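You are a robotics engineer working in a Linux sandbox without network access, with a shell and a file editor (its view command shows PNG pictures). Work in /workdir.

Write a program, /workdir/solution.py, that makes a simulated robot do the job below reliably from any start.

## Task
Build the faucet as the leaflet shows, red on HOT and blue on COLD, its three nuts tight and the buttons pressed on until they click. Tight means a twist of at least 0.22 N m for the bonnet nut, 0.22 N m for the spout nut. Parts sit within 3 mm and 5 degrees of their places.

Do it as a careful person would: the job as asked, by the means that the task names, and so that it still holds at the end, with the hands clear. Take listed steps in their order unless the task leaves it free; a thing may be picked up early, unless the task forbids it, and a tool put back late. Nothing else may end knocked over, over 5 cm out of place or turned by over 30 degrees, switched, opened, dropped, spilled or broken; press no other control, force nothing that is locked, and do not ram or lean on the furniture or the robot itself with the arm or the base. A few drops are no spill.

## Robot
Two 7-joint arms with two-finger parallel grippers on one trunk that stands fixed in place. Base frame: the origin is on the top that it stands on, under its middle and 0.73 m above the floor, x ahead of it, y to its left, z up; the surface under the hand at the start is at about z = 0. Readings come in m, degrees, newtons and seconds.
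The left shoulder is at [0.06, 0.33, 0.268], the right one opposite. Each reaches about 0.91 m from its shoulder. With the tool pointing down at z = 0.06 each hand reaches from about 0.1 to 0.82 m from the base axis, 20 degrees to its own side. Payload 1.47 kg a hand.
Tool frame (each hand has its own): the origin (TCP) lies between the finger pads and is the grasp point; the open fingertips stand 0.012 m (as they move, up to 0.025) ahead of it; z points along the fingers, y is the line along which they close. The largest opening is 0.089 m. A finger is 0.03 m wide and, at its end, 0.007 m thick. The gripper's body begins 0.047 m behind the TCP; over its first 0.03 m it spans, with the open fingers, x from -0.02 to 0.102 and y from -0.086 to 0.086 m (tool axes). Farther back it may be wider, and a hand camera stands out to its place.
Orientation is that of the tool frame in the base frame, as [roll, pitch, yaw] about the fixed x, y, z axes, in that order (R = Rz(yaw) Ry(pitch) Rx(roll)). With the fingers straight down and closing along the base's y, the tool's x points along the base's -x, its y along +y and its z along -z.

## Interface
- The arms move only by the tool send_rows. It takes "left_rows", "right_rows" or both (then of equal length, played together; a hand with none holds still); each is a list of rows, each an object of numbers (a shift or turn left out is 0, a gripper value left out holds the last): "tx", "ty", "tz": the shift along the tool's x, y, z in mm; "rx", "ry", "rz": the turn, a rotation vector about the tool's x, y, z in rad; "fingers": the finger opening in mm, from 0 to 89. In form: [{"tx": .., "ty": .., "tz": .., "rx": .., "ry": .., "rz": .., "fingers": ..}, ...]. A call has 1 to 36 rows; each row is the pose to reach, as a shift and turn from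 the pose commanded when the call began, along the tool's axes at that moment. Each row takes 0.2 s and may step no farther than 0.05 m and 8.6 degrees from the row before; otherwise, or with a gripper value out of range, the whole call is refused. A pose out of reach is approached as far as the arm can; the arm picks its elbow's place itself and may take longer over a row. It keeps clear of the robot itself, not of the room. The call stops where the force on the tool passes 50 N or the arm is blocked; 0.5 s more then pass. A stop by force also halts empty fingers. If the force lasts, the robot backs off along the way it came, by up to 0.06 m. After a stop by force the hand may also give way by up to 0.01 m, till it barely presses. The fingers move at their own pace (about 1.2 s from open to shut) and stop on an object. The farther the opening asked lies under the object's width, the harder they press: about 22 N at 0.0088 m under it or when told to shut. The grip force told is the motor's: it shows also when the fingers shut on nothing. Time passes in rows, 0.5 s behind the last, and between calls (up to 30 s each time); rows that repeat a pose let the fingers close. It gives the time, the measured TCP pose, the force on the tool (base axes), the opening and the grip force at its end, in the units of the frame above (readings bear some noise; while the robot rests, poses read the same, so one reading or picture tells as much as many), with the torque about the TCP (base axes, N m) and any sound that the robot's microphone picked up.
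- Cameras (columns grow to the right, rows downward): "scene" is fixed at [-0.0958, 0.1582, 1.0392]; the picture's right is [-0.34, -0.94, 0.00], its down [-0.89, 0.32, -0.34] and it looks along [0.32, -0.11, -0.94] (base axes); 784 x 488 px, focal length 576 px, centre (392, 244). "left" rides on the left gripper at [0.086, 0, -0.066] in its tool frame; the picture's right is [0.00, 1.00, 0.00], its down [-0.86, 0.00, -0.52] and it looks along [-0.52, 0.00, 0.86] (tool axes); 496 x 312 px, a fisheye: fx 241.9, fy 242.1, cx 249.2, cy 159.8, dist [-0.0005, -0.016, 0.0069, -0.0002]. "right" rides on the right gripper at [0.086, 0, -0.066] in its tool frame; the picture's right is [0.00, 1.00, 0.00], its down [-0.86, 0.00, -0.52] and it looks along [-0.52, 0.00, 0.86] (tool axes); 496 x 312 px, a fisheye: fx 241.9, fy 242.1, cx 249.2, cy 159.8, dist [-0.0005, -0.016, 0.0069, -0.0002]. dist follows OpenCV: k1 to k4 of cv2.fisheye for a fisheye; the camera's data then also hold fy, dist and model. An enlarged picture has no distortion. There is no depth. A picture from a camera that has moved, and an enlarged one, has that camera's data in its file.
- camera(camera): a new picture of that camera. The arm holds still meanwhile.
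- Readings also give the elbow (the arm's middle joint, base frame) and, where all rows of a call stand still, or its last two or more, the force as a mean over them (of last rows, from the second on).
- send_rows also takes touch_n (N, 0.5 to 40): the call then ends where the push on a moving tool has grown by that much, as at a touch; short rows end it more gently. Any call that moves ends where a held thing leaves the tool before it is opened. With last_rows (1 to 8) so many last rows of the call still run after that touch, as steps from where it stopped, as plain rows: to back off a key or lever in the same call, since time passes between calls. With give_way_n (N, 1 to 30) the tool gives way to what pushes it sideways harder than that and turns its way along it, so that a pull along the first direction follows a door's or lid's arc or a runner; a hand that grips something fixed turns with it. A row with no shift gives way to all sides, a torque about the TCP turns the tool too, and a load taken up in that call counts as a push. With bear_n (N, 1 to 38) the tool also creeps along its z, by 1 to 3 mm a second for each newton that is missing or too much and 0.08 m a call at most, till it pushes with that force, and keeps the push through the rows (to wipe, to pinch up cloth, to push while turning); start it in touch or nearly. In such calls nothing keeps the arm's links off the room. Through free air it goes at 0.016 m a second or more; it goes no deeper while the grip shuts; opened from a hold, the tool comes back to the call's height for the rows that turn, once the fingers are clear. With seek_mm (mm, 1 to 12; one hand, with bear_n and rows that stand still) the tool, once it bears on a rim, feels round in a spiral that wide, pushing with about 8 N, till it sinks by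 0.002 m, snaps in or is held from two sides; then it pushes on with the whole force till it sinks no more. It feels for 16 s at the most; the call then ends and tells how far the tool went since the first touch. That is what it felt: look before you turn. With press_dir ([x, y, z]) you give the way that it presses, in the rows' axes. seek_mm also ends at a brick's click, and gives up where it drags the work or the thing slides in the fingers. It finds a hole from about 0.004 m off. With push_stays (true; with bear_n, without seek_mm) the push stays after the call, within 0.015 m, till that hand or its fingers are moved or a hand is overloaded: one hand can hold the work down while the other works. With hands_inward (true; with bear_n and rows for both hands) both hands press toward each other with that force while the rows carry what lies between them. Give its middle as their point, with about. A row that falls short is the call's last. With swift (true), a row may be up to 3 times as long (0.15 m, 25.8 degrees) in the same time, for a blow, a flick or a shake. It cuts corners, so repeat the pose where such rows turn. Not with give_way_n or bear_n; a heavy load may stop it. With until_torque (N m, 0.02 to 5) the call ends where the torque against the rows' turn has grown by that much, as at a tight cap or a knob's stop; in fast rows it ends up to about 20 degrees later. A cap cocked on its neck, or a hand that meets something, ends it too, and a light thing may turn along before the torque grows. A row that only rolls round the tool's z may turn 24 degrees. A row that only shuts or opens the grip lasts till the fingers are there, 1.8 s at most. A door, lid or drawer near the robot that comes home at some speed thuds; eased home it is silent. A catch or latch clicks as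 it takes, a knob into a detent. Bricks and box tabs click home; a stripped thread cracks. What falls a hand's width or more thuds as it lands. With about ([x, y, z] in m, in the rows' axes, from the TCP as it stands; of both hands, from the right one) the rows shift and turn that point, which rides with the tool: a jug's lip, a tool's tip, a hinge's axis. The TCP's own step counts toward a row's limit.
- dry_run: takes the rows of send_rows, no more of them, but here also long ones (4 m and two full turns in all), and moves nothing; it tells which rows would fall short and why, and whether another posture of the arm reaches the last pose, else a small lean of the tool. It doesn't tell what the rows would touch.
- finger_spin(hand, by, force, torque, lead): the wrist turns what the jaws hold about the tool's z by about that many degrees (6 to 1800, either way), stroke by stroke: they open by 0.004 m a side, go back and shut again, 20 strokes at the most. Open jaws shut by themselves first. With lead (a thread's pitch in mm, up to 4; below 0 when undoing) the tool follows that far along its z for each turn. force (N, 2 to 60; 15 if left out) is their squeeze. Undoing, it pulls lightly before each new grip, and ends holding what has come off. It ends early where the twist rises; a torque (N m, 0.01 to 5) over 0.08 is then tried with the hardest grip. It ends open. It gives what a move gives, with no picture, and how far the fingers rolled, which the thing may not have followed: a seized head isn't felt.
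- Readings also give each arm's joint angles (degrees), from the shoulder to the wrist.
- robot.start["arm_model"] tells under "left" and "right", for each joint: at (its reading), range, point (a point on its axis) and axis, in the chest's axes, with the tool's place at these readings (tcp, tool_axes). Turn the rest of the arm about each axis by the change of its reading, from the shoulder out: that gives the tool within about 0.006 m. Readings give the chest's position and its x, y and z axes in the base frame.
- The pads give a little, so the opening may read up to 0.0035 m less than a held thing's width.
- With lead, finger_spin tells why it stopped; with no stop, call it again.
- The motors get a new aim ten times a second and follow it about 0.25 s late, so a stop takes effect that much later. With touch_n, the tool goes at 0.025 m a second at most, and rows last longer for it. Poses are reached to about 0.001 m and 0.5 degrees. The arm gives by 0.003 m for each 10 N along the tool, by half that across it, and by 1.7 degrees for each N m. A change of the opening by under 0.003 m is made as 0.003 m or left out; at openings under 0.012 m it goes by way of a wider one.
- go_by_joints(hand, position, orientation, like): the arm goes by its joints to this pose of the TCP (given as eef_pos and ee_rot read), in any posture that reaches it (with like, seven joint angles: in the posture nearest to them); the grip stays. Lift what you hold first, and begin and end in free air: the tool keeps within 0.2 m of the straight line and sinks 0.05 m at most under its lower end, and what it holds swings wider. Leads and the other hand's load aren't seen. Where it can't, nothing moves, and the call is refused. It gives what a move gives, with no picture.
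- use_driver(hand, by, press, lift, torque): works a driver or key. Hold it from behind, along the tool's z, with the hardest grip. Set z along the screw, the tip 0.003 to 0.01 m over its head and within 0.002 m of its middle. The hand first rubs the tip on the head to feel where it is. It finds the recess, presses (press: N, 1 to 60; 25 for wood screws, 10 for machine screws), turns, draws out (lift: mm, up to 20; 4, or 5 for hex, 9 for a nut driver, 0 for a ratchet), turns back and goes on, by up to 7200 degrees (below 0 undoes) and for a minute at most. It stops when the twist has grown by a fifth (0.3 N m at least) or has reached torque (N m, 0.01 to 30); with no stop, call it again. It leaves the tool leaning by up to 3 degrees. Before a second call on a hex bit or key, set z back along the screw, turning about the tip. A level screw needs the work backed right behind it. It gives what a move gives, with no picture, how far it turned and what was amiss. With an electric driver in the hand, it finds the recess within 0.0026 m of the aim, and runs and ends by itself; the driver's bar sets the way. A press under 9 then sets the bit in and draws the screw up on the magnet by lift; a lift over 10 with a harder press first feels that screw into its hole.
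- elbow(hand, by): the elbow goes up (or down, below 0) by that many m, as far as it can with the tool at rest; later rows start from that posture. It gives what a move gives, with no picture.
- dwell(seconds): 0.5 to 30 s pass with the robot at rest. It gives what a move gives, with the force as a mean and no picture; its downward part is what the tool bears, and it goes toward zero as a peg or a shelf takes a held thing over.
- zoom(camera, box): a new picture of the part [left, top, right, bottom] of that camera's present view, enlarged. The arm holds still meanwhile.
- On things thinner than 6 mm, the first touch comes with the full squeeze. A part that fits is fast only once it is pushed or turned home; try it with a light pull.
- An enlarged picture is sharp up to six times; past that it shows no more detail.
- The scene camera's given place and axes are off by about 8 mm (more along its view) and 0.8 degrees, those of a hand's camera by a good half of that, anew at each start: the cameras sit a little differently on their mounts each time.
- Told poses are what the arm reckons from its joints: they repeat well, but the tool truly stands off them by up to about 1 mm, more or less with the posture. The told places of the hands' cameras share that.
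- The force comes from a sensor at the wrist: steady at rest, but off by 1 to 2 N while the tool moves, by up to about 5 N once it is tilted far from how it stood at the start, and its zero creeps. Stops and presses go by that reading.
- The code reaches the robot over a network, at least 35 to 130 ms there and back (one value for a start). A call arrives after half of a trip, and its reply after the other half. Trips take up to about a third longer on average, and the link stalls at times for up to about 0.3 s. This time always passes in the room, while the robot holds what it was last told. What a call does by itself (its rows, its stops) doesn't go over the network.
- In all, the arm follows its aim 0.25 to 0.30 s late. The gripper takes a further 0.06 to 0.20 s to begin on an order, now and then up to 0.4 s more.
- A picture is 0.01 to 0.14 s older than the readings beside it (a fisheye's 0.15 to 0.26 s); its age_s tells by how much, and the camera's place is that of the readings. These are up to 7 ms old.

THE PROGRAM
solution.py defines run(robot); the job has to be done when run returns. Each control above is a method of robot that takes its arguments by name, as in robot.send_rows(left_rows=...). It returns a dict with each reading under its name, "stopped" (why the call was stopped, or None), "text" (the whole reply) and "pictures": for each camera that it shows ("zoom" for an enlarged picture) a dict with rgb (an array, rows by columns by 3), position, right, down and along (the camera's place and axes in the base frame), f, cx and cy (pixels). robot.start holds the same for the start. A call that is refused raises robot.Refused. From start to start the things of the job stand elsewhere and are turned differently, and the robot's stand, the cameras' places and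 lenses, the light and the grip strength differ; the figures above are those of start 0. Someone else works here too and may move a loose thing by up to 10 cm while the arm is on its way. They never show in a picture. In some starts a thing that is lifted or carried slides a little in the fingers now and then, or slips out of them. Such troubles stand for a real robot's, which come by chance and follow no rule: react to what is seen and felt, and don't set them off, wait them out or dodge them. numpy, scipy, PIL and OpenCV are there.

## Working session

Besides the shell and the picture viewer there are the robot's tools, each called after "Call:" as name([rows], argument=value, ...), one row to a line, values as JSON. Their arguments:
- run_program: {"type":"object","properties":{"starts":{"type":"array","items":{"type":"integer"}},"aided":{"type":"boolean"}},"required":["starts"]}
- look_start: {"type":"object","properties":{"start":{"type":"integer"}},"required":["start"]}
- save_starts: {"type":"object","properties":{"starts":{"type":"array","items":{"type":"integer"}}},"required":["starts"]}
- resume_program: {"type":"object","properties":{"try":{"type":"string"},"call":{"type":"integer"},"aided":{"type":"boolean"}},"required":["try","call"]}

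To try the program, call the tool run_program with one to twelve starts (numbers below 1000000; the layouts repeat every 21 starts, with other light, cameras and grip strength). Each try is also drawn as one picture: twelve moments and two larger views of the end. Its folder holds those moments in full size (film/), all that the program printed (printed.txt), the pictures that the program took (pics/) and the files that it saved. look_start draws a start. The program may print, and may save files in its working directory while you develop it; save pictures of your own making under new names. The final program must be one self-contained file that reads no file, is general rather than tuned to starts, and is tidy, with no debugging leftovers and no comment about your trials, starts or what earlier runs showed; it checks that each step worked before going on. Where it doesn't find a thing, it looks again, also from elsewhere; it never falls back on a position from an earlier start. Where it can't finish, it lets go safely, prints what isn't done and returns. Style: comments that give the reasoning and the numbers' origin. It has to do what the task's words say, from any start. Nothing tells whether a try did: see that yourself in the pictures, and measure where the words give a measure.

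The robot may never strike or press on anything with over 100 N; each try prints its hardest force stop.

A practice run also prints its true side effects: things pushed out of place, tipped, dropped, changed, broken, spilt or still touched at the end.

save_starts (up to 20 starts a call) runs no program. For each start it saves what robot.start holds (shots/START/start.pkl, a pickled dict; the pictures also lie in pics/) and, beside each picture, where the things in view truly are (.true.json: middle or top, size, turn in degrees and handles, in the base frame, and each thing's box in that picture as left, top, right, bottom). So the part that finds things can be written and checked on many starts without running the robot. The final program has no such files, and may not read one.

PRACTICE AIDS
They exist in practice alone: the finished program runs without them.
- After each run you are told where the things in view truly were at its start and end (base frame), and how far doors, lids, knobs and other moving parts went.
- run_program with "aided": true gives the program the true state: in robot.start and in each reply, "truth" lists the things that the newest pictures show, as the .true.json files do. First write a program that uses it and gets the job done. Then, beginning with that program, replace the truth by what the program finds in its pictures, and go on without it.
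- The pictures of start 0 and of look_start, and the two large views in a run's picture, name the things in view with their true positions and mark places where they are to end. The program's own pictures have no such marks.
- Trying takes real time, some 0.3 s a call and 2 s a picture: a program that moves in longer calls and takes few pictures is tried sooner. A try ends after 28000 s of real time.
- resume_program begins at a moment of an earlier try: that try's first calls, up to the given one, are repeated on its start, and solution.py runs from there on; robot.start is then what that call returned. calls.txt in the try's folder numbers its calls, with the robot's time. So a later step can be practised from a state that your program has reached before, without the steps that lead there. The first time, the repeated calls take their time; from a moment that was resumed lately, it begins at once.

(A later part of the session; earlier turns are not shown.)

```bash
cd /workdir; cat src/60_handle.py
```

```text
# ---------------------------------------------------------------- picking up and passing on

MEETING_PLACE = np.array([330.0, 0.0, 280.0])  # over the stand, where both arms are at ease even when level


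class Handler(Lookout):
    """Gets a part into a hand, the right way up."""

    def grasp_pose(self, hold, floors):
        """The tool on a loose part, drawn back to keep the tips off what it rests on; and by how much."""
        pose = hold.tool(hold.part.foot, hold.part.frame)
        tips = [[x, side * (hold.width / 2 + y), fingertip(hold.width)]
                for x in (-15, -5, 5, 15) for y in (0, 8) for side in (-1, 1)]
        back = max(0, rise_needed(pose.tcp + tips @ pose.axes.T, floors, 1.6)) / -pose.axes[2, 2]
        return pose.back(back), back

    def grasps(self, part, holds):
        """The ways to take a part that leave room for the hand, easiest first. Each is an arm, the
        poses from which it looks at the part and at which it grips, and the hold."""
        floors, things = self.bench.around(part)
        things = nearby(part.middle, things, 250)
        top, options = at_height(part.middle, part.top), []
        if nearby(part.middle, KEEP_OUT, 35):  # wide open, the fingers pass either side of that zone
            holds = holds + [hold._replace(opening=89) for hold in holds]
        for hold in holds:
            pose, back = self.grasp_pose(hold, floors)
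            # The boxes that stand for the fingers are generous, which a makeshift hold may use up.
            poses, room, least = [pose], np.inf, -1.0 if hold.end is None else 1.5
            while back <= hold.spare and room > least and len(poses) < 9:
                points = poses[-1].hand(hold.opening)
                room = min(room, clearance(points, things), clearance(points, COLUMNS) - 4,
                           np.inf if clearance(points, floors) > 0 else least)
                # It backs along the fingers' line, until the camera has a view and nothing is overhead.
                if len(poses) > 3 and not roofed(points, things):
                    break
                poses.append(poses[-1].back(28) if poses[1:] else hold.approach(pose))
            if not (3 < len(poses) < 9 and room > least):
                continue
            hover = poses[-1]
            sight = clearance(np.linspace(top, hover.tcp + hover.axes @ CAMERA_PLACE, 12)[1:], things + COLUMNS)
            # In degrees of lean, roughly: room for the fingers and for the camera's view count most.
            cost = (0.5 * angle_between(pose.axes[:, 2], -UP) + 2 * max(0, 10 - room)
                    + np.clip(part.radius - sight, 0, 20) - 2 * min(0, clearance(pose.hand(89), self.bench.margins))
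                    + sum(40 for yaw in part.failed_yaws if abs(wrap(pose.yaw - yaw, 180)) < 25)
                    - 20 * min(0, clearance(pose.hand(hold.opening), KEEP_OUT)) + 0.1 * (hold.opening - hold.width))
            if hold.end is None:
                cost += 4 * back
            else:  # a hold that is not ready takes a hand-over, or two if it covers the top
                cost += (abs(wrap(hold.pitch, 90)) * (0.5 + 8 / part.height)
                         + 0.5 * abs(hold.width - part.kind.widths[hold.end])
                         + (not hold.ready) * (160 if hold.end == TOP else 100))
            options += [(cost + 0.2 * max(0, strain + 30) + 0.02 * abs(arm.wrist_turn(pose)) + 3 * arm.parked
                         + 0.015 * flat(pose.tcp - arm.shoulder), arm, [hover, pose], hold)
                        for arm in self.arms for strain in [max(arm.strain(pose), arm.strain(hover))] if strain <= 0]
        chosen = []
        for _, arm, (hover, pose), hold in sorted(options, key=lambda option: option[0]):
            if not any(arm is rival and abs(wrap(pose.yaw - other.yaw)) < 40 and abs(pose.lean - other.lean) < 12
                       for rival, (_, other), _ in chosen):
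                chosen.append((arm, [hover, pose], hold))
        return chosen

    def proper_grasps(self, part):
        """The plate is too long to be lifted clear of the deck by a leaning hand, or from under its edge."""
        holds = table_holds(part)
        if part.kind_name == "plate" and part.top < 20:
            holds = [hold for hold in holds
                     if abs(wrap(hold.pitch, 180)) < 10 and not roofed(part.outline(), self.bench.stand())]
        return self.grasps(part, holds)

    def unblock(self, part):
        """Makes room around a part: sets a loose neighbour aside, or else slides the part itself."""
        for other in self.bench.parts:
            if other is not part and other.foot is not None and not other.done \
                    and flat(other.middle - part.middle) < part.extent + other.extent + 50:
                foot, other.foot = other.foot, None
                helps = self.proper_grasps(part)
                other.foot = foot
                if helps and other.axis[2] > 0.99 and not first_floor(other.kind_name) and self.proper_grasps(other):
                    log("set aside", other.name)
                    return self.set_down(self.pick(other))
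        self.slide(part)

    def slide(self, part):
        """Slides a part to where there is room, with one corner of the shut fingers: hooked into its
        hole if it has one, or else pressing on its top."""
        start, hub = part.foot, part.foot + part.height / 4 * part.axis
        top = at_height(hub, tops(nearby(hub, part.prisms(), 0)).max())
        others = self.bench.around(part)[1] + COLUMNS
        shadows = [thing[:3] + [-np.inf] + thing[4:] for thing in others]  # under the deck there is no room either
        outline = part.outline() * [1, 1, 0] + UP
        moves = []
        for distance, direction in product((25, 45, 70), range(0, 360, 15)):
            rooms = [clearance(outline + d * heading(direction), shadows) for d in range(0, distance + 1, 5)]
            if min(rooms) > min(rooms[0], 2) - 0.5:
                moves.append((0.4 * distance - min(rooms[-1], 35), distance * heading(direction)))
        ways = []
        for cost, move in sorted(moves, key=lambda move: move[0])[:12]:
            part.foot = start + move
            cost += 100 * (not self.proper_grasps(part))
            part.foot = start
            for yaw, lean in product(range(0, 360, 20), (22, 34, 48, -22, -34)):
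                pose = Pose(top, yaw, lean)
                pose = pose.moved(-pose.axes @ [-15 * np.sign(lean), 0, fingertip(0)])
                poses = [pose.moved(6 * UP).back(80), pose, pose.moved(1.3 * move)]
                hands = [p.hand(0) for p in (poses[0], pose.moved(6 * UP), pose.moved(-5 * UP),
                                             poses[2].moved(-5 * UP))]
                room = clearance(np.vstack(hands), others + [TABLE])
                # The corner's steep side leads, as its flat side would ride up out of a hole.
                askew = abs(wrap(yaw + 180 * (lean > 0) - bearing(move)))
                ways += [(cost + 3 * max(0, 10 - room) + 0.2 * max(0, strain + 30) + 0.3 * askew + abs(lean) / 2,
                          arm, poses, move)
                         for arm in self.arms for strain in [max(map(arm.strain, poses))] if room > 0 > strain]
        arm, poses, move = self.reachable([way[1:] for way in sorted(ways, key=lambda way: way[0])])
        log("slide", part.name, arm.name, poses[1], move)
        self.go(arm, poses[0], fingers=40)
        self.look_closely(arm, part)
        pose = poses[1].moved(part.foot - start)
        arm.fingers(0)
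        arm.feel(pose.moved(6 * UP), 8, 15)
        if arm.feel(pose.moved(-5 * UP), 4, 1.5):
            arm.send([arm.pose] * 4 + arm.between(arm.pose, arm.pose.moved(move), 4),
                     bear_n=4, press_dir=(-UP @ arm.axes).tolist())
            play = 0.0
        else:
            play = 10.0  # from the hole's middle to its wall
            arm.feel(arm.pose.moved(move + play * unit(move)), 12)
        log("slid", play, arm.tcp - pose.tcp, arm.force)
        part.foot = part.foot + at_height(arm.tcp - pose.tcp, 0) - play * unit(move)
        arm.line(arm.pose.moved(-play / 3 * unit(move)).at_height(pose.tcp[2] + 6), 4)
        arm.line(arm.pose.back(80))

    def grip(self, arm, hold, foot, frame):
        """Shuts the jaws on a part that has this pose."""
        arm.fingers(0)
        log("gripped", hold.part.name, arm.gap, arm.reply[arm.name + "_finger_force"], arm.force)
        if not hold.width - 5.5 < arm.gap < hold.width + 4:  # the pads give by up to 3.5 mm, and rubber by more
            arm.fingers(hold.opening)
            raise Trouble("the fingers did not close on it")
        # The jaws centre the part between them, and square it to their faces.
        arm.hold = hold._replace(foot=np.where([1, 0, 1], (foot - arm.tcp) @ arm.axes, hold.foot))

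    def line_up(self, part):
        """Brings a hand to where it sees that the part is as the grasp was planned for."""
        for _ in range(4):
            ways = self.proper_grasps(part)
            if part.failed_yaws[1:] or not part.rests(part.frame, 18):  # then a deep grip matters most
                ways = self.grasps(part, makeshift_holds(part))[:6] + ways
            elif len(ways) < 5:
                ways += self.grasps(part, makeshift_holds(part))
            try:
                arm, (hover, _), hold = self.reachable(ways)
            except Trouble:
                self.unblock(part)
                continue
            log("plan", part.name, arm.name, hover, "end", hold.end, "pitch", hold.pitch, len(ways))
            self.go(arm, hover, fingers=hold.opening)
            if self.look_closely(arm, part) < 5:
                return arm, hold
        raise Trouble("the hand does not get lined up with it")

    def pick(self, part):
        try:
            arm, hold = self.line_up(part)
        except Trouble:
            part.lose(part.last_place if part.foot is None else part.middle)
            raise
        pose, _ = self.grasp_pose(hold, self.bench.around(part)[0])
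        hover, foot, frame = arm.pose, part.foot, part.frame
        part.failed_yaws.append(pose.yaw)
        part.lose(part.middle)
        try:
            touched = arm.feel(hold.approach(pose).back(10), 15, 15) or arm.feel(pose, 8)
            if touched and np.linalg.norm(arm.tcp - pose.tcp) > 2.5:
                log("met", arm.tcp - pose.tcp, arm.force)
                raise Trouble("the fingers met something on their way to it")
            self.grip(arm, hold, foot, frame)
            arm.step_out()
            if roofed(arm.body(pose), self.bench.things()):
                arm.move([pose.moved(3 * UP)] + arm.between(pose.moved(3 * UP), hover.moved(3 * UP), 6))
            else:
                arm.send(arm.between(arm.pose, arm.pose.moved(30 * UP), 6))
                if arm.tcp[2] < pose.tcp[2] + 20:  # folded up close to its shoulder, the arm can rise only outward
                    log("outward", arm.tcp - pose.tcp, arm.joints)
                    arm.line(hover, 6)
        except Trouble:
            arm.step_out()
            arm.line(hover)
            raise
        part.failed_yaws = []
        return arm

    def set_down(self, arm):
        """Puts the held part on the freest spot of the table nearby, if possible as it will stay."""
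        part, hold = arm.hold.part, arm.hold
        rests = [(0, part.settled(LEVEL))] if hold.ready else [(0, part.settled(part.frame)), (40, part.frame)]
        things, ways = self.bench.obstacles()[1:] + COLUMNS, []
        spots = grid((150, 500), (-400, 400), 25)
        # Close to a column, the arms are folded too tightly to take it up again in the usual way.
        rooms = np.minimum(plan_distances(spots, things).min(1), plan_distances(spots, COLUMNS).min(1) - 100)
        costs = 0.05 * flat(spots - arm.tcp) - np.minimum(rooms, 70)
        for index, yaw, (cost, rest) in product(np.argsort(costs)[:30], range(0, 360, 30), rests):
            frame, offset = part.stance(yawed(yaw) @ rest)
            pose = hold.tool(spots[index] + offset, frame)
            fall = max(0, 1 - pose.hand(hold.width + 8)[:, 2].min())
            pose = pose.moved(fall * UP)
            room = min(clearance(arm.body(p), things) for p in (pose, pose.moved(50 * UP)))
            if room > 10 and arm.strain(pose) < -10 and not roofed(arm.body(pose), things):
                ways.append((cost + costs[index] + 8 * fall - min(room, 50) + 0.05 * abs(arm.wrist_turn(pose)), pose))
        _, (above, pose), _ = self.reachable([(arm, [pose.moved(12 * UP), pose], None)
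                                              for _, pose in sorted(ways, key=lambda way: way[0])])
        self.go(arm, above)
        for _ in range(2):  # the force's reading may jump by a few newtons as the hand sets off
            if not arm.feel(pose.moved(-3 * UP), 5, 1.5) or arm.tcp[2] < pose.tcp[2] + 2:
                break
        log("set down", part.name, arm.held_pose()[0], arm.tcp - pose.tcp, arm.force)
        self.let_go(arm)
        self.bench.record(part, Fit(1.0, part.foot, part.frame))
        arm.line(hold.approach(arm.pose))

    def let_go(self, arm):
        part, width = arm.hold.part, arm.hold.width
        part.foot, part.frame = arm.held_pose()
        arm.hold = None
        arm.fingers(width + 8)

    def meetings(self, giver, taker):
        """Ways to pass a part on, as the giver's pose, and the taker's hold and pose; easiest first.
        The hands point at each other, or form a V that is open at the top."""
        hold, things, options = giver.hold, self.bench.obstacles(), []
        for take in next_holds(hold):
            between = unit(hold.frame[2] - take.frame[2])  # in the part's axes, from the giver to the taker
            for spin, nearer in product(range(0, 360, 15), (0, 45)):
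                toward, place = np.array([0.0, -giver.side, 0.0]), MEETING_PLACE - [nearer, 0, 0]
                frame = frame_around(toward) @ yawed(spin) @ frame_around(between).T
                foot = place - frame @ (hold.frame.T @ (fingertip(hold.width) * UP - hold.foot))
                give, pose = hold.tool(foot, frame), take.tool(foot, frame)
                play = hand_distances((pose.back(5).hand(take.width + 8) - give.tcp) @ give.axes, hold.width).min()
                strain = max(giver.strain(give), taker.strain(pose), taker.strain(pose.back(150)))
                # Each hand comes or goes along its own line, which may take its wrist near the leaflet.
                hands = [p.back(way).hand(89) for p in (give, pose) for way in (0, 50, 100, 150)]
                if play > -2 and strain < 0 and (room := clearance(np.vstack([giver.body(give), *hands]), things)) > 15:
                    # Best with the fingers pointing down, and the cameras on top.
                    cost = sum(60 * p.axes[2, 2] - 30 * p.axes[2, 0] + 0.1 * abs(arm.wrist_turn(p))
                               for arm, p in ((giver, give), (taker, pose)))
                    options.append((cost + 5 * max(0, 3 - play) + max(0, 40 - room) + nearer / 2, give, take, pose))
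        return [option[1:] for option in sorted(options, key=lambda option: option[0])]

    def hand_over(self, giver):
        """Passes a part that was picked up on its side or upside down to the other hand."""
        taker = self.arms[giver is self.arms[0]]
        part = giver.hold.part
        for give, take, pose in self.meetings(giver, taker)[:8]:
            self.make_room(giver)
            if giver.can_follow(giver.route(give, self.bench.obstacles())):
                self.go(giver, give)
                giver.raise_elbow()
                if taker.can_follow(taker.route(pose.back(150), self.bench.obstacles()) + [pose]):
                    break
        else:
            raise Trouble("the hands cannot meet")
        log("meet", part.name, give, pose, take.end)
        self.travel(taker, pose.back(150), fingers=89)
        taker.raise_elbow()
        try:
            self.take_over(giver, taker, take)
        finally:
            empty = giver if taker.hold else taker
            empty.line(empty.pose.back(40), 8)
            empty.line(empty.pose.back(100))
            self.park(empty)
        part.frame = LEVEL if take.end == TOP else DOWNWARD
        return taker

    def take_over(self, giver, taker, take):
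        """The two arms disagree by up to 4 mm, so the taker goes by what it sees itself."""
        part, (foot, frame) = take.part, giver.held_pose()
        middle, views = foot + frame @ part.centre, []
        for aside in (-40, 40):
            pose = take.tool(foot, frame).back(30 + part.extent / 2 + part.height / 2)
            taker.line(pose.moved(aside * pose.axes[:, 1]))
            views.append(taker.zoom(middle, min(part.extent, 100) + 16))
        turns = LEVEL if part.kind.period else frame_around(frame[:, 2]).T[:2]
        fit = fit_outline(views, part.kind.model, foot, frame, 9, np.diag([5.0, 5.0, 5.0]), turns, giver.hides)
        keep_all("meet", part.name, views, foot, frame, giver.tcp, giver.axes, giver.gap)
        log("met", part.name, fit.score, "off", (fit.foot + fit.frame @ part.centre - middle) @ pose.axes, angle_between(fit.frame[:, 2], frame[:, 2]), true_hold(giver))
        if fit.score < 0.3:
            raise Trouble("the other hand does not see it between the fingers")
        pose = take.tool(fit.foot, fit.frame)
        taker.line(take.approach(pose), fingers=take.width + 8)
        taker.feel(pose.back(5), 5, 3.0)
        if taker.feel(pose, 4, 0.7):  # on a short part, the two pairs of fingertips meet
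            taker.line(taker.pose.back(0.8))
        short = (pose.tcp - taker.tcp) @ pose.axes[:, 2]
        log("felt", short, take.spare, taker.force, giver.force)
        if short > take.spare:
            raise Trouble("the other hand does not get its fingers around it")
        self.grip(taker, take, fit.foot, fit.frame)
        width, giver.hold = giver.hold.width, None
        giver.fingers(width + FINGER_PLAY)
        log("passed", taker.force, giver.force)
```

```bash
cd /workdir; cat src/70_job.py src/90_run.py; cat src/50_move.py
```

```text
# ---------------------------------------------------------------- the job

NUT_TORQUE = 0.32  # N m: the 0.22 asked for, with a margin for the wrist sensor's drift
THREAD_PITCH = 1.5
SPOUT_DRAG = 3.7  # how far its nut takes the spout along, clockwise, as it gets tight
# The fingers' gap for pressing a part home, clear of the post or stem that sticks out through it.
STRADDLE = {"plate": 40, "ring": 32, "spout": 32, "shroud": 14, "handle": 12}
# A push of over 5 N swivels these in the pads. With its foot that low, each is left to the fingertips.
WELL_ON = {"spout": 113, "handle": 141}


class Job(Handler):
    def place(self, arm, part, height):
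        """The point at that height on the axis of the part's post, as this arm reckons it."""
        return at_height(arm.posts[self.bench.side(part.post)], height)

    def square_yaw(self, part):
        return bearing(self.bench.frame[:, 0]) + {"plate": 90, "spout": 180}.get(part.kind_name, 0)

    def fitting_frame(self, arm):
        """The held part's turn on its post: square to the stand, and the easiest for the arm."""
        part, things = arm.hold.part, self.bench.things() + COLUMNS
        points = hand_points(arm.hold.width + 8)
        points = points[points[:, 2] < -15]

        def cost(frame):
            pose = arm.hold.tool(self.place(arm, part, part.kind.stop), frame)
            room = clearance(pose.tcp + points @ pose.axes.T, things)
            # The posts were measured with the wrist within 70 degrees of the working yaw.
            return (max(0, abs(wrap(pose.yaw - self.working_yaw(arm))) - 45) + 20 * max(0, 10 - room)
                    + 0.3 * abs(arm.wrist_turn(pose) - arm.wrist_turn(arm.pose)) + 50 * max(0, arm.strain(pose) + 5))

        square = self.square_yaw(part) + SPOUT_DRAG * (part.kind_name == "spout")
        return min(map(yawed, square + np.arange(0, 360, part.kind.period or 5)), key=cost)

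    def measure_on_post(self, arm, part, frame):
        """The part's best fit anywhere along its post; the seat wins unless another is clearly better."""
        kind, place = part.kind, self.place(arm, part, 0)
        view = arm.zoom(at_height(place, kind.seat + part.height), 34 + kind.period / 12)
        model, turns = (kind.model.hub(), []) if part.kind_name == "spout" else (kind.model, [UP] * bool(kind.period))
        slack, hidden = np.diag([0.5, 0.5, 2]), self.bench.screen(part, place)
        fits = [part.painted([view], fit_outline([view], model, at_height(place, z), frame, 2, slack, turns, hidden))
                for z in np.arange(kind.seat, kind.entry + 3, 4)]
        keep("after", part.name, view, place, frame, arm.tcp, arm.axes, arm.gap, truth_of(part))
        log("on post", part.name, fits[0].score, fits[0].foot - at_height(place, kind.seat), "best", max(fits, key=by_score)[:2], "yaw", bearing(fits[0].frame[:, 0]), truth_of(part))
        return max(fits, key=lambda fit: fit.score * (1.2 if fit is fits[0] else 1))

    def lower(self, arm):
        """Brings the held part over its post and down as far as the hand can take it."""
        part, frame = arm.hold.part, self.fitting_frame(arm)
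        kind, spout = part.kind, part.kind_name == "spout"
        self.go(arm, arm.hold.tool(self.place(arm, part, kind.entry + 15), frame))
        self.look_in_hand(arm)
        arm.feel(arm.hold.tool(self.place(arm, part, kind.entry + 3), frame), 4)
        goal = arm.hold.tool(self.place(arm, part, kind.stop - 1), frame).tcp[2]
        force, deep_enough = 5 if part.kind_name in WELL_ON else 12, WELL_ON.get(part.kind_name, kind.stop + 2)
        for attempt in range(3):
            arm.feel(arm.pose.at_height(goal), force, 1.5, give_way_n=1)  # the chamfers then steer the hand
            height = arm.held_pose()[0][2]
            log("lowered", part.name, arm.held_pose()[0] - self.place(arm, part, 0), "force", arm.force, arm.pose[1:], true_hold(arm))
            if height < deep_enough or attempt == 2:
                break
            arm.send([arm.pose] * 2, bear_n=min(force, 8), seek_mm=4, press_dir=(-UP @ arm.axes).tolist())
            log("sought", part.name, arm.held_pose()[0] - self.place(arm, part, 0), "force", arm.force)
            arm.line(arm.pose.moved(UP))
        if spout:  # if it has swivelled, its hub is higher than the hand reckons
            height = max(height, self.measure_on_post(arm, part, frame).foot[2] - 3)
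        if height > WELL_ON.get(part.kind_name, max(deep_enough, kind.entry - 4)):
            arm.line(arm.pose.moved((kind.entry + 10 - arm.held_pose()[0][2]) * UP), 6)
            raise Trouble("it does not go onto its post")
        self.let_go(arm)
        part.on_post = True

    def go_over_post(self, arm, part, height, gap):
        """Brings the empty hand upright over the part's post, and only there changes the fingers' gap."""
        pose = Pose(self.place(arm, part, height), arm.pose.yaw)
        if flat(arm.tcp - pose.tcp) > 25 and (part.kind_name != "spout" or not part.on_post):
            pose = pose._replace(yaw=self.working_yaw(arm))
        self.go(arm, pose, margin=8)
        if abs(arm.gap - gap) > 3:
            arm.fingers(gap)

    def tighten(self, arm, part):
        """Runs a nut down with the wrist, which turns about the tool's own axis."""
        kind = part.kind
        reach = kind.tips + fingertip(kind.widths[TOP])  # from the nut's foot to the TCP
        place = self.place(arm, part, min(part.foot[2], kind.stop + 1) + reach)
        if np.linalg.norm(arm.tcp - place) > 15:
            self.go_over_post(arm, part, place[2] + 30, kind.widths[TOP] + FINGER_PLAY)
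        pose = Pose(place, arm.pose.yaw)
        arm.line(pose.moved(3 * UP))
        arm.line(pose)
        for _ in range(6):  # a call makes two to three of the four and a half turns
            stopped = arm.command("finger_spin", by=1440, force=15, torque=NUT_TORQUE, lead=THREAD_PITCH)
            log("spin", arm.pose, arm.tcp[2] - reach, arm.gap, arm.reply[arm.name + "_ft_torque"])
            if stopped and arm.tcp[2] - reach > kind.seat + 3.5:  # askew: turned back, it drops into the thread's start
                arm.command("finger_spin", by=-450, force=30, lead=-THREAD_PITCH)
            elif stopped and "torque asked for" in stopped:
                return
        raise Trouble("it does not get tight")

    def press(self, arm, part):
        """Pushes a part home with the fingertips; tells whether it then feels seated."""
        gap, kind = STRADDLE.get(part.kind_name, 0), part.kind
        reach = part.height + fingertip(gap)  # from the part's foot to the TCP
        self.go_over_post(arm, part, max(kind.entry, part.top) + fingertip(gap) + 10, gap)
        arm.feel(arm.pose.at_height(kind.seat + reach - 14), 25, 1.2)  # the arm gives by 8 mm under that force
        log("pressed", part.name, arm.tcp[2] - reach - kind.seat, arm.force)
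        return abs(arm.tcp[2] - reach - kind.seat) < 2.5

    def seal_is_in(self, arm, part):
        """Straight down its bore, a seal that lies flat is a black ring around the brass floor."""
        top = self.place(arm, part, part.kind.seat + part.height)
        pose = Pose(top, self.working_yaw(arm), 17)
        self.go(arm, pose._replace(tcp=at_height(top, 240) - pose.axes @ CAMERA_PLACE), fingers=45)
        view = arm.zoom(top, 18)
        ring, floor = (view.share("black", top + radius * heading(np.arange(0, 360, 10.0))) for radius in (7, 1.5))
        keep("bore", part.name, view, top, truth_of(part))
        log("bore", ring, floor, truth_of(part))
        return ring > 0.7 and floor < 0.5

    def see_on_post(self, arm, part):
        """Looks whether the part is on its post, and notes how it sits there."""
        if part.kind_name == "seal":
            fit = Fit(float(self.seal_is_in(arm, part)), self.place(arm, part, part.kind.seat), LEVEL)
        else:
            self.go_over_post(arm, part, 185, max(arm.gap, 45))
            fit = self.measure_on_post(arm, part, yawed(part.yaw))
        part.foot, part.frame, part.on_post = fit.foot, fit.frame, True
        if fit.score < 0.33:
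            part.lose(self.place(arm, part, part.kind.entry))
        return part.on_post

    def sits_right(self, arm, part):
        if not self.see_on_post(arm, part):
            raise Trouble("it is not on its post")
        askew = abs(wrap(part.yaw - self.square_yaw(part), 90)) if part.kind_name == "handle" else 0
        return abs(part.foot[2] - part.kind.seat) < 2.5 and askew < 3.5

    def spout_turn(self, arm, spout):
        """Looks how far the spout is turned from straight ahead."""
        foot, square = self.place(arm, spout, spout.kind.seat), yawed(self.square_yaw(spout))
        self.go(arm, Pose(at_height(foot + square @ [90, 0, 0], 250), self.working_yaw(arm)), fingers=60)
        view = arm.zoom(foot + square @ [75, 0, 45], 100)
        turned = [(square @ yawed(angle), 0 * UP) for angle in np.arange(-20, 20.1, 0.5)]
        spout.frame = max((spout.painted([view], fit) for fit in try_stances(view, SPOUT, turned, foot, 0.5, 0.4)),
                          key=by_score).frame
        keep("spout", "spout", view, foot, square, truth_of(spout))
        log("spout yaw", wrap(spout.yaw - self.square_yaw(spout)), truth_of(spout), self.square_yaw(spout))
        return wrap(spout.yaw - self.square_yaw(spout))

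    def square_spout(self, arm, nut):
        """Tells whether the spout points straight ahead. Where its nut has taken it too far or not far
        enough, shutting the jaws around its tube turns it back, and the nut is tightened again."""
        (spout,) = self.bench.named("spout")
        # A tight nut that is tried again moves the spout by about a degree.
        pose = tube_hold(spout, 90, 0).tool(self.place(arm, spout, spout.kind.seat), yawed(self.square_yaw(spout) + 1))
        for _ in range(2):
            if abs(self.spout_turn(arm, spout)) < 1.75:  # that much moves its middle by 2.5 mm
                return True
            self.go(arm, pose.moved(50 * UP), fingers=89)
            arm.feel(pose, 8)
            arm.fingers(20)
            arm.fingers(60)
            arm.line(pose.moved(50 * UP))
            self.tighten(arm, nut)
        return abs(self.spout_turn(arm, spout)) < 4

    def finish(self, arm, part):
        """Makes a part that is on its post fast, and checks it. What does not sit right is taken
        off again by the next attempt, except for a nut, which that one tightens anew."""
        if part.kind_name.endswith("nut"):
            self.tighten(arm, part)
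            part.done = self.sits_right(arm, part) and (part.kind_name != "spout nut" or self.square_spout(arm, part))
        elif part.kind_name in ("spout", "button"):
            part.on_post = self.press(arm, part) or self.sits_right(arm, part)
            part.done = part.on_post and (part.kind_name == "spout" or "snap" in arm.heard)
        else:
            if not (seated := self.sits_right(arm, part)):
                self.press(arm, part)
                seated = self.sits_right(arm, part)
            part.on_post = part.done = seated
        if not part.done:
            raise Trouble("it does not sit right")
        part.foot = self.place(arm, part, part.kind.seat)

    def empty_hands(self):
        for arm in self.arms:
            if arm.hold:
                part = arm.hold.part
                self.set_down(arm)
                part.lose(part.middle)  # after a mishap it may not have sat in the fingers as reckoned

    def fit(self, part):
        """One attempt to fit a part, from wherever the last attempt left it."""
        self.empty_hands()
        arm = min(self.arms, key=lambda arm: arm.parked)
        if part.foot is None:
            middle = self.place(arm, part, 0) + part.frame @ part.centre
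            fell_at_post = part.last_place is not None and flat(part.last_place - middle) < 20
            if not (fell_at_post and self.see_on_post(arm, part)):
                self.find(part)
        if not part.on_post:
            arm = self.pick(part)
            if arm.hold.awkward:
                self.empty_hands()
                self.find(part)
                arm = self.pick(part)
            if arm.hold.end is None:
                raise Trouble("it lies so that no hand gets a good hold of it")
            while not arm.hold.ready:
                arm = self.hand_over(arm)
            self.lower(arm)
        self.finish(arm, part)

    def build(self):
        persist("the survey", self.survey, 3)
        for part in self.bench.parts:
            for arm in self.arms:
                arm.heard = ""
            persist("the " + part.name, lambda: self.fit(part), 10)

    def withdraw(self):
        persist("putting a part down", self.empty_hands, 3)
        for arm in self.arms:
            persist("clearing the hands", lambda: self.park(arm), 3)


def persist(name, step, attempts):
    for _ in range(attempts):
        try:
            return step()
        except (Trouble, ValueError, cv2.error) as trouble:  # the last two come of a picture that shows nothing
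            log(*(["dry ok"] if isinstance(trouble, Trouble) else ["CRASH", __import__("traceback").format_exc()]))
            print(f"Trouble with {name}: {trouble}")
    raise Trouble(f"{attempts} attempts at {name} have failed")


def run(robot):
    job = Job(robot)
    for stage in (job.build, job.withdraw):
        try:
            stage()
        except Trouble as trouble:
            print("Giving up:", trouble)
    missing = [part.name for part in job.bench.parts if not part.done]
    print("Not done: " + ", ".join(missing) if missing else "The faucet is built.")


# ---------------------------------------------------------------- getting about

class Mover:
    """Moves one arm at a time over the bench, with the other one out of its way."""

    def __init__(self, robot):
        self.robot = robot
        self.arms = Arm(robot, "left"), Arm(robot, "right")
        self.bench = Bench()

    def travel(self, arm, goal, margin=20.0, floor=0.0, fingers=None):
        arm.raise_elbow()
        for attempt in range(3):
            if attempt == 2:
                self.unwind(arm, goal)
            route = arm.route(goal, self.bench.obstacles(), margin, max(floor, 180 * (attempt == 1)), fingers)
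            if arm.can_follow(route):
                return arm.move(route, fingers=fingers)
        raise Trouble("the arm finds no way there")

    def unwind(self, arm, goal):
        """The elbow's place depends on the way the arm came, and may drive a joint to its end. High
        over everything, this gives the arm its plainest posture for the goal."""
        def perch(pose):
            out = pose.tcp - arm.shoulder
            reach = np.clip(flat(out), 280, 450) * heading(bearing(out))
            return Pose(at_height(arm.shoulder + reach, 380), pose.yaw)

        log("unwind", arm.name, arm.joints)
        arm.send(arm.route(perch(arm.pose), self.bench.obstacles()))
        if arm.tcp[2] < 250:  # the tool may sink by 50 mm on the way
            raise Trouble("the arm cannot rise")
        pose = perch(goal)
        like = np.array([bearing(pose.tcp - arm.shoulder), 0, 0, 0, 0, 0, -arm.wrist_turn(pose)]) * -arm.side
        arm.command("go_by_joints", position=(pose.tcp / 1000).tolist(),
                    like=(like + [0, -25, 0, 100, 0, 95, 0]).tolist(),
                    orientation=Rotation.from_matrix(pose.axes).as_euler("xyz", degrees=True).tolist())
        log("unwound", arm.joints)

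    def park(self, arm):
        """Swings an arm outward, which turns the narrow side of its shoulder to the work."""
        if not arm.parked:
            out = 60.0 * arm.side
            self.travel(arm, Pose(at_height(arm.shoulder + 410 * heading(out), 380), out - 90 * arm.side), 40, 380)
            arm.raise_elbow()
            if not arm.hold and arm.gap < 80:  # a dry run judges by the present gap
                arm.fingers(89)
            arm.parked = True

    def make_room(self, arm):
        for other in self.arms:
            if other is not arm:
                self.park(other)

    def go(self, arm, goal, **options):
        self.make_room(arm)
        self.travel(arm, goal, **options)

    def reachable(self, ways):
        """The first of several ways, each (arm, poses, anything), that its arm can follow."""
        for attempt in range(2):
            for arm, poses, way in ways[:10]:
                self.make_room(arm)
                arm.raise_elbow()
                if arm.can_follow(arm.route(poses[0], self.bench.obstacles()) + poses[1:]):
                    return arm, poses, way
            if ways and not attempt:
                self.make_room(ways[0][0])
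                self.unwind(ways[0][0], ways[0][1][0])
        raise Trouble("no hand can get there")
```

View /workdir/runs/057_start236/film.png

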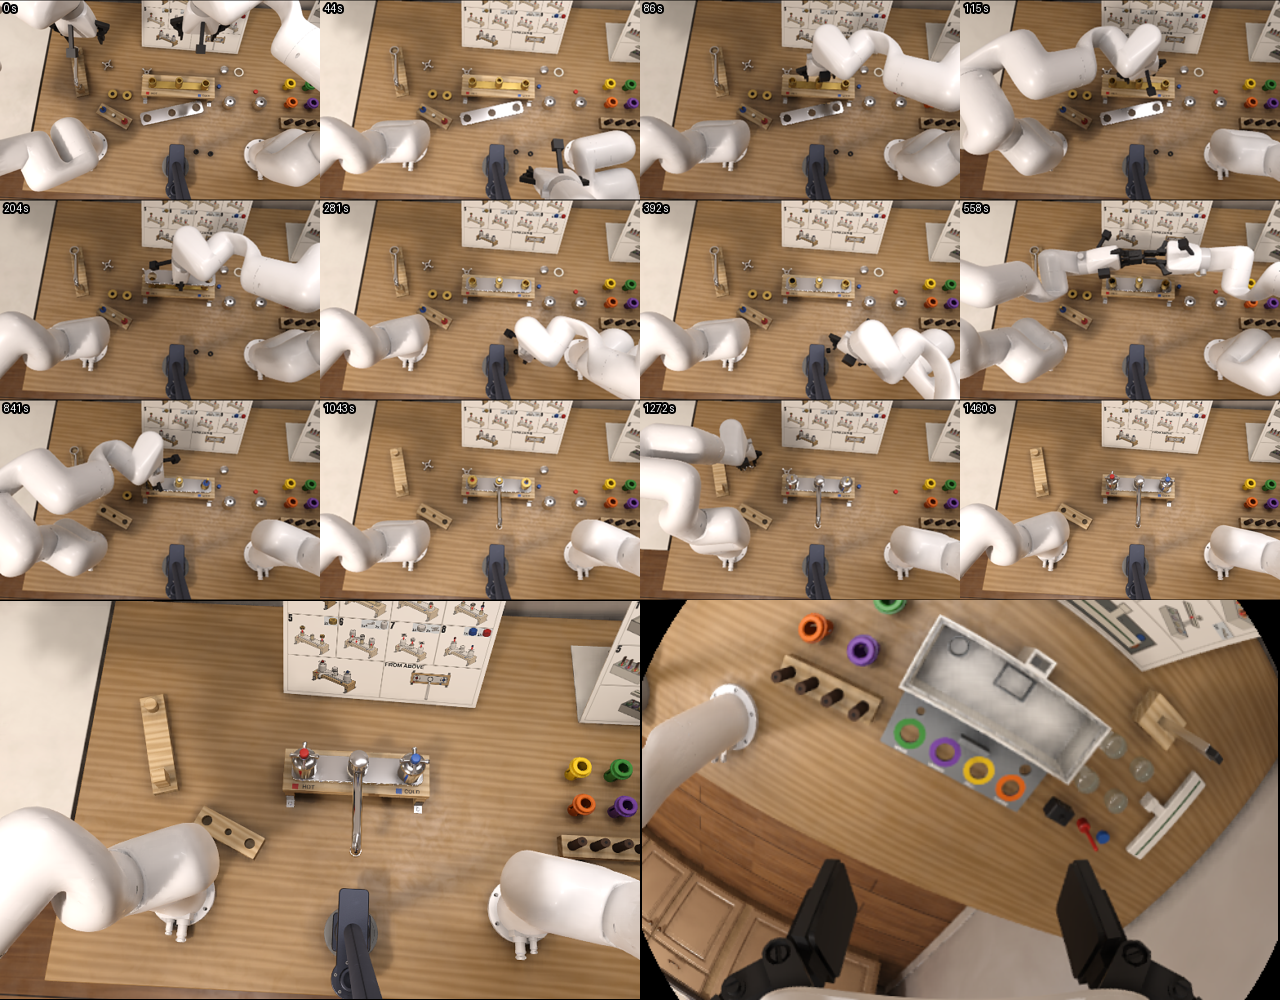

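```bash
cd /workdir; grep -n -i "stop" runs/057_start238/log.txt | grep -v -i "touch\|torque\|spin" | cut -c1-260 | head; echo; grep -n -B14 -A3 "PRINT" runs/057_start238/log.txt | cut -c1-200 | head -70
```

```text
140:[316 718s]    reply (stopped in row 2 (left hand): the force on the tool passed its limit at 50 N (the readings are from after the stop))

199-[453 1086s]    reply (the right tool went since the first touch: [-0.0007, -0.0006, -0.003] stopped in row 2 (right hand): it sank and bears again, or is held from two sides)
200-[453 1086s] sought hot button [ -0.   -0.6 142.4] force [0.3 0.1 0.7]
201-[455 1088s] lowered hot button [ -0.1  -0.7 143.7] force [-0.6 -0.5  2.7] (45.10 -0.20 -0.10) 
202-[460 1097s]    reply (heard: snap)
203-[460 1097s] pressed hot button -0.72 [-0.4 -1.1  2.9]
204-[460 1097s] ===== cold button cpu 180.40
205-[461 1097s] plan cold button right ([ 467.9 -238.7   87. ] -45.00 -40.00 -0.00) end 0 pitch 40.00 15
206-[464 1103s] look cold button 0.72 [ 428.1 -199.7   -0.2] off [ 0.7 -1.5 -0.2] yaw 0.00 0.00
207-[467 1109s] gripped cold button 16.80 28.60 [ 1.1 -0.1  1.3]
208-[471 1117s] in hand cold button 0.38 shift [ 0.5 -0.4  0.6] gap 16.80 
209-[473 1120s] lowered cold button [  0.9   0.8 144.2] force [ 0.2 -0.7  7.2] (44.91 -40.30 -0.25) 
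210-[478 1130s]    reply (heard: snap)
211-[478 1130s] pressed cold button -1.24 [-1.2 -0.2  2.4]
212-[481 1137s] elbow right -62.41 [-30.5 -14.  -25.  105.   -6.1  87.6 -84.7]
213:[482 1139s] PRINT The faucet is built.
```

```bash
cd /workdir; awk '/===== spout cpu/{f=1} f{print} /===== hot shroud/{if(f) exit}' runs/057_start234/log.txt | cut -c1-230 | head -50; echo -------; awk '/===== spout cpu/{f=1} f{print} /===== hot shroud/{if(f) exit}' runs/057_start241/log.txt | cut -c1-230 | head -40
```

```text
[350 780s] ===== spout cpu 165.63
[351 780s] plan spout left ([378.7 363.1 174.7] 12.00 0.00 0.00) end 0 pitch 0.00 17
[354 786s] look spout 0.60 [462.9 380.9  14.4] off [ 0.1 -0.1 -0.1] yaw -166.88 -168.00
[357 795s] gripped spout 17.50 26.50 [-0.2  0.4  0.1]
[361 802s] in hand spout 0.28 shift [2.8 2.  0.2] gap 17.50 
[363 806s] lowered spout [  0.1   0.1 118.4] force [ 0.   0.  -2.5] (3.90 -0.00 -0.10) 
[364 812s]    reply (the left tool went since the first touch: [-0.003, 0.0013, -0.0127] stopped in row 2 (left hand): it sank and bears again, or is held from two sides)
[364 812s] sought spout [  4.7   1.5 118.3] force [-1.  -0.6 -1.7]
[366 815s] lowered spout [  4.9   1.2 118.2] force [-0.4 -0.3 -2.5] (4.01 8.80 0.10) 
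[367 827s]    reply (the left tool went since the first touch: [-0.0049, 0.003, -0.023] stopped in row 2 (left hand): it sank and bears again, or is held from two sides)
[367 827s] sought spout [  5.2   5.4 109.5] force [-0.5 -0.5 -1.9]
[369 829s] lowered spout [  5.3   4.4 112.5] force [ 0.4 -0.2 -2.5] (4.68 17.50 0.48) 
[370 829s] on post spout 0.12 [-1.2 -0.2 -4.4] best (0.12 [359.8 -49.9  88.7]) yaw -176.19 ()
[376 846s] pressed spout -13.74 [ 0.1 -0.2 -0.1]
[380 848s] on post spout 0.06 [ 0.7 -0.6 -0. ] best (0.06 [360.5 -50.8  85. ]) yaw -175.40 ()
[380 848s] PRINT Trouble with the spout: it is not on its post
[380 848s] ===== spout cpu 169.15
[392 896s] inspect spout [359.8 -50.2  77. ] 0.29 -> 0.27 [329.5 -55.2 117.5] tilt 91.88 ()
[393 911s] elbow right 178.22 [ 28.8 -46.3  17.4 149.7  -0.9  60.1  43. ]
[397 913s] leads spout right (470 110) ()
[401 916s] leads spout right (200 105) ((0.44 [281.8   0.7   0. ]) (0.28 [295.7  13.8   0. ]) (0.00 [220.  206.7   0. ]) (0.00 [213.1 194.3   0. ]))
[402 948s] elbow right 196.05 [ 77.9 -52.5   6.8 147.2 -11.5  83.   83.3]
[411 969s] inspect spout [281.8   0.7   0. ] 0.41 -> 0.51 [282.6   3.1  52.7] tilt 107.15 ()
[417 1003s] not at [282.6   3.1 -13.1]
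[418 1003s] dry right hand would fall short: row 25, 26, 27, 28, 29, 30 (row 25: the arm would meet the robot's body; short by 0.0 m and 11.0 degrees; another posture of the arm reaches the last pose) [ 76.    5.4 -20.2 115.5   6.
[419 1003s] plan spout right ([266.4 -23.7 156.4] 20.18 8.90 9.94) end None pitch 94.48 12
[422 1020s] look spout 0.39 [356.7  28.1 103.6] off [-0.3  1.  -0. ] yaw 169.57 167.80
[425 1028s] gripped spout 17.50 27.00 [-1.2  2.1  1. ]
[427 1036s] elbow right -49.70 [ 77.  -24.4 -23.2 155.3 -11.1  34.7  42.8]
[431 1043s] set down spout [168.4 -37.   25.8] [-0.7  0.4 -2.4] [-2.3  0.9 -0.4]
[436 1055s] elbow right -218.11 [-23.8 -14.6 -30.3 104.7  -7.5  88.1 -83.1]
[446 1084s] inspect spout [ 199.3 -124.7    0. ] 0.51 -> 0.57 [ 197.3 -124.5   12. ] tilt 98.53 ()
[447 1104s] elbow left -81.06 [ 52.4 -26.7  26.5 150.4  26.3  36.8 -30.5]
[451 1116s] elbow left 55.61 [-46.8 -12.4 -11.3 105.   -2.3  87.2 -87.7]
[457 1123s] not at [ 197.3 -124.5  -11.1]
[458 1144s] elbow right 149.34 [ 53.7 -44.4  19.2 155.8  12.   72.1 -27.1]
[459 1144s] plan spout right ([ 212.4 -142.4  120.7] -73.33 3.76 -4.62) end 1 pitch 86.65 6
[462 1150s] look spout 0.34 [171.1 -43.   27.8] off [ 4.  -6.4 -0.2] yaw -95.62 -97.40
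[462 1150s] PRINT Trouble with the spout: it is not where it was seen
[462 1150s] ===== spout cpu 416.69
[463 1152s] elbow right 168.03 [ 34.9 -35.2  17.7 164.4  11.4  55.8 115.5]
[472 1181s] inspect spout [ 197.3 -124.5    0. ] 0.35 -> 0.27 [ 209.6 -135.    20. ] tilt 96.08 ()
[476 1201s] leads spout right (200 105) ((0.15 [ 197.2 -120.3    0. ]) (0.00 [220.  205.3   0. ]) (0.00 [213.1 194.4   0. ]) (0.30 [ 215.4 -157.     0. ]) (0.26 [ 219.9 -178.8    0. ]))
[477 1233s] elbow right 160.37 [ 73.2 -53.    9.8 147.4  -8.9  82.3  80.3]
[486 1252s] inspect spout [ 215.4 -157.     0. ] 0.48 -> 0.53 [ 200.2 -125.3   13. ] tilt 92.03 ()
[489 1270s] inspect spout [ 215.4 -157.     0. ] 0.35 -> 0.53 [ 199.7 -125.2   14.2] tilt 94.16 ()
[490 1289s] elbow right -99.39 [ 87.6 -41.1 -19.4 151.9 -12.   72.8  17.5]
[496 1293s] not at [ 200.2 -125.3   -5.6]
[499 1316s] elbow right -216.14 [-15.6 -16.4 -37.  105.   -9.8  88.3 -81.3]
[508 1339s] inspect spout [ 219.9 -178.8    0. ] 0.26 -> 0.48 [ 198.5 -125.8   16.1] tilt 93.86 ()
-------
[381 865s] ===== spout cpu 182.45
[382 865s] plan spout left ([293.1 407.  165.9] 3.00 -8.00 -0.00) end 0 pitch 8.00 15
[385 871s] look spout 0.59 [364.1 409.4  14.3] off [ 0.2 -1.3 -0.2] yaw -178.03 -177.00
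[388 879s] gripped spout 17.30 26.10 [-0.1 -0.1  0.4]
[392 885s] in hand spout 0.50 shift [ 2.1 -0.4 -1. ] gap 17.60 
[394 890s] lowered spout [  0.7   0.3 123.7] force [-0.2 -0.4 -1.9] (3.79 -7.50 0.20) 
[395 904s]    reply (the left tool went since the first touch: [-0.0042, 0.0006, -0.0229] stopped in row 2 (left hand): it sank and bears again, or is held from two sides)
[395 904s] sought spout [  4.1   2.  114.1] force [-1.3 -0.2 -0.6]
[397 906s] lowered spout [  3.8   1.7 113.8] force [-0.7  0.1 -1.9] (4.71 1.70 0.40) 
[398 911s]    reply (the left tool went since the first touch: [-0.0022, 0.0001, -0.0163] stopped in row 2 (left hand): it sank and bears again, or is held from two sides)
[398 911s] sought spout [  6.9   1.4 111.7] force [-1.4 -0.3 -0.7]
[400 913s] lowered spout [  6.9   1.5 115.3] force [-0.7  0.1 -1.9] (4.75 10.50 0.49) 
[401 913s] on post spout 0.10 [-2.   1.1 -4.1] best (0.16 [305.9  -0.   95.4]) yaw -176.42 ()
[402 916s] PRINT Trouble with the spout: it does not go onto its post
[402 916s] ===== spout cpu 185.07
[403 918s] elbow left -93.26 [ 29.6 -20.8  39.7 144.9   3.9  48.7  70. ]
[408 927s] set down spout [579.7 345.5   7.8] [0.9 0.  3.2] [-0.7  0.  -0.1]
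[419 955s] inspect spout [500.9 300.    0. ] 0.71 -> 0.75 [500.1 302.8  25.2] tilt 14.15 ()
[420 955s] plan spout left ([472.7 288.1 139.3] 28.24 14.00 -0.00) end 0 pitch 0.00 6
[423 976s] look spout 0.60 [580.7 346.    4.6] off [ 0.4  0.1 -0.2] yaw -150.68 -151.76
[426 984s] gripped spout 17.60 25.60 [-0.5  0.8  0.7]
[430 991s] in hand spout 0.62 shift [ 0.7 -0.5  0.1] gap 17.60 
[432 1000s] lowered spout [ 1.7  0.6 85.8] force [ 0.   0.  -1.8] (3.30 0.80 0.10) 
[433 1000s] on post spout 0.81 [ 0.4 -0.3 -1. ] best (0.81 [308.6  -0.8  84. ]) yaw -176.42 ()
[435 1003s] elbow left -44.86 [ 26.8 -14.3  37.4 144.4  10.7  47.4  59.9]
[440 1020s] pressed spout 1.57 [ 0.7 -0.9  3.2]
[440 1020s] ===== hot shroud cpu 225.72
```

```bash
cd /workdir; grep -h "spout yaw" runs/057_*/log.txt | cut -c1-200; echo; grep -h "spout yaw" runs/056_*/log.txt | cut -c1-200; cat runs/057_start238/calls.txt | grep -n -i "force" | head
```

```text
[411 1008s] spout yaw 1.50 () 180.01
[530 1164s] spout yaw 0.00 () 180.02
[418 1008s] spout yaw 0.50 () 180.09
[624 1693s] spout yaw 2.00 () 180.11
[641 1754s] spout yaw 1.50 () 180.11
[500 1166s] spout yaw -2.50 () 180.13
[516 1214s] spout yaw -1.00 () 180.13
[533 1252s] spout yaw -0.50 () 180.07
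[405 998s] spout yaw 1.00 () 180.10
[395 987s] spout yaw 1.50 () 180.07
[440 1112s] spout yaw 1.00 () 180.03
[472 1124s] spout yaw 1.00 () 179.84
[510 1249s] spout yaw 2.00 () 179.88
[526 1284s] spout yaw 2.00 () 179.88
[542 1318s] spout yaw 1.50 () 179.88
[426 1062s] spout yaw -2.50 () 180.10
[443 1099s] spout yaw -0.50 () 180.10

[495 1144s] spout yaw 0.00 () 179.86
[485 1101s] spout yaw -2.00 () 180.04
[502 1138s] spout yaw -0.50 () 180.04
[683 1380s] spout yaw -0.50 () 179.94
[625 1300s] spout yaw 0.50 () 180.01
[468 1130s] spout yaw -0.50 () 180.03
[380 977s] spout yaw 1.50 () 179.98
[429 1080s] spout yaw 0.00 () 179.97
[404 1017s] spout yaw 1.00 () 180.19
[375 947s] spout yaw -0.50 () 180.06
[446 1038s] spout yaw 2.50 () 179.99
[462 1073s] spout yaw 2.00 () 179.99
[477 1106s] spout yaw 2.50 () 179.99
[470 1098s] spout yaw 1.00 () 180.12
```

```bash
cd /workdir; ls runs/057_start238; sed -n 130,148p runs/057_start238/log.txt | cut -c1-230; cat runs/057_start238/printed.txt | tail -5; grep -n "^31[0-9]" runs/057_start238/calls.txt | cut -c1-220
```

```text
calls.txt
film
film.png
first.pkl
kept.pkl
log.txt
pics
printed.txt
solution.py
state_105.pkl
state_123.pkl
state_142.pkl
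state_165.pkl
state_183.pkl
state_207.pkl
state_225.pkl
state_247.pkl
state_272.pkl
state_294.pkl
state_314.pkl
state_352.pkl
state_370.pkl
state_395.pkl
state_415.pkl
state_436.pkl
state_460.pkl
[294 669s] on post cold bonnet nut 0.59 [-0.1 -0.2  0.3] best (0.59 [ 360.1 -151.8  101.6]) yaw -19.80 ()
[294 669s] ===== spout cpu 164.33
[295 669s] plan spout left ([324.3 332.4 174.7] 0.00 0.00 0.00) end 0 pitch 0.00 17
[298 674s] look spout 0.63 [410.6 331.5  14.3] off [ 0.3 -0.8 -0.2] yaw -179.77 180.00
[301 682s] gripped spout 17.50 27.70 [-0.7  0.1  0.5]
[305 689s] in hand spout 0.64 shift [ 0.2 -1.  -0.5] gap 17.50 
[307 698s] lowered spout [ 0.4  0.7 85.4] force [ 0.   0.6 -1.3] (3.80 0.30 -0.10) 
[308 698s] on post spout 0.83 [ 0.1 -0.   0.4] best (0.83 [360.4 -49.5  85.4]) yaw -176.23 ()
[314 717s] pressed spout 1.31 [ 0.5 -0.4  1.3]
[314 717s] ===== hot shroud cpu 166.60
[316 718s]    reply (stopped in row 2 (left hand): the force on the tool passed its limit at 50 N (the readings are from after the stop))
[316 718s] short [-95.  734.5 234.2] [ 17.8  10.   35.2 121.1  -7.7  51.   61.5]
[316 718s] set aside hot button
[320 729s] plan hot button right ([ 328.4 -352.5  101. ] -60.00 0.00 0.00) end 0 pitch 0.00 29
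[323 733s] look hot button 0.96 [ 329.  -352.9    0. ] off [ 0.6 -0.3  0. ] yaw 0.00 0.00
[326 738s] gripped hot button 16.80 28.40 [ 1.1 -0.3  0.7]
[331 746s] set down hot button [ 400.1 -300.4   -0.9] [ 0.1 -0.4 -0.9] [ 0.7 -0.4  1.3]
[334 749s] plan hot shroud right ([ 255.2 -406.9  136.6] 105.00 24.00 0.00) end 0 pitch 24.00 12
[337 754s] look hot shroud 0.95 [ 244.4 -367.4    0.5] off [ 0.1 -1.3  0.5] yaw 0.00 0.00
The faucet is built.
310:310 700.2 s dry_run
311:311 701.7 s send_rows
312:312 702.9 s send_rows
313:313 710.7 s send_rows
314:314 716.8 s send_rows
315:315 717.5 s dry_run
316:316 718.4 s send_rows
317:317 720.7 s dry_run
318:318 726.9 s send_rows
319:319 728.7 s send_rows
```

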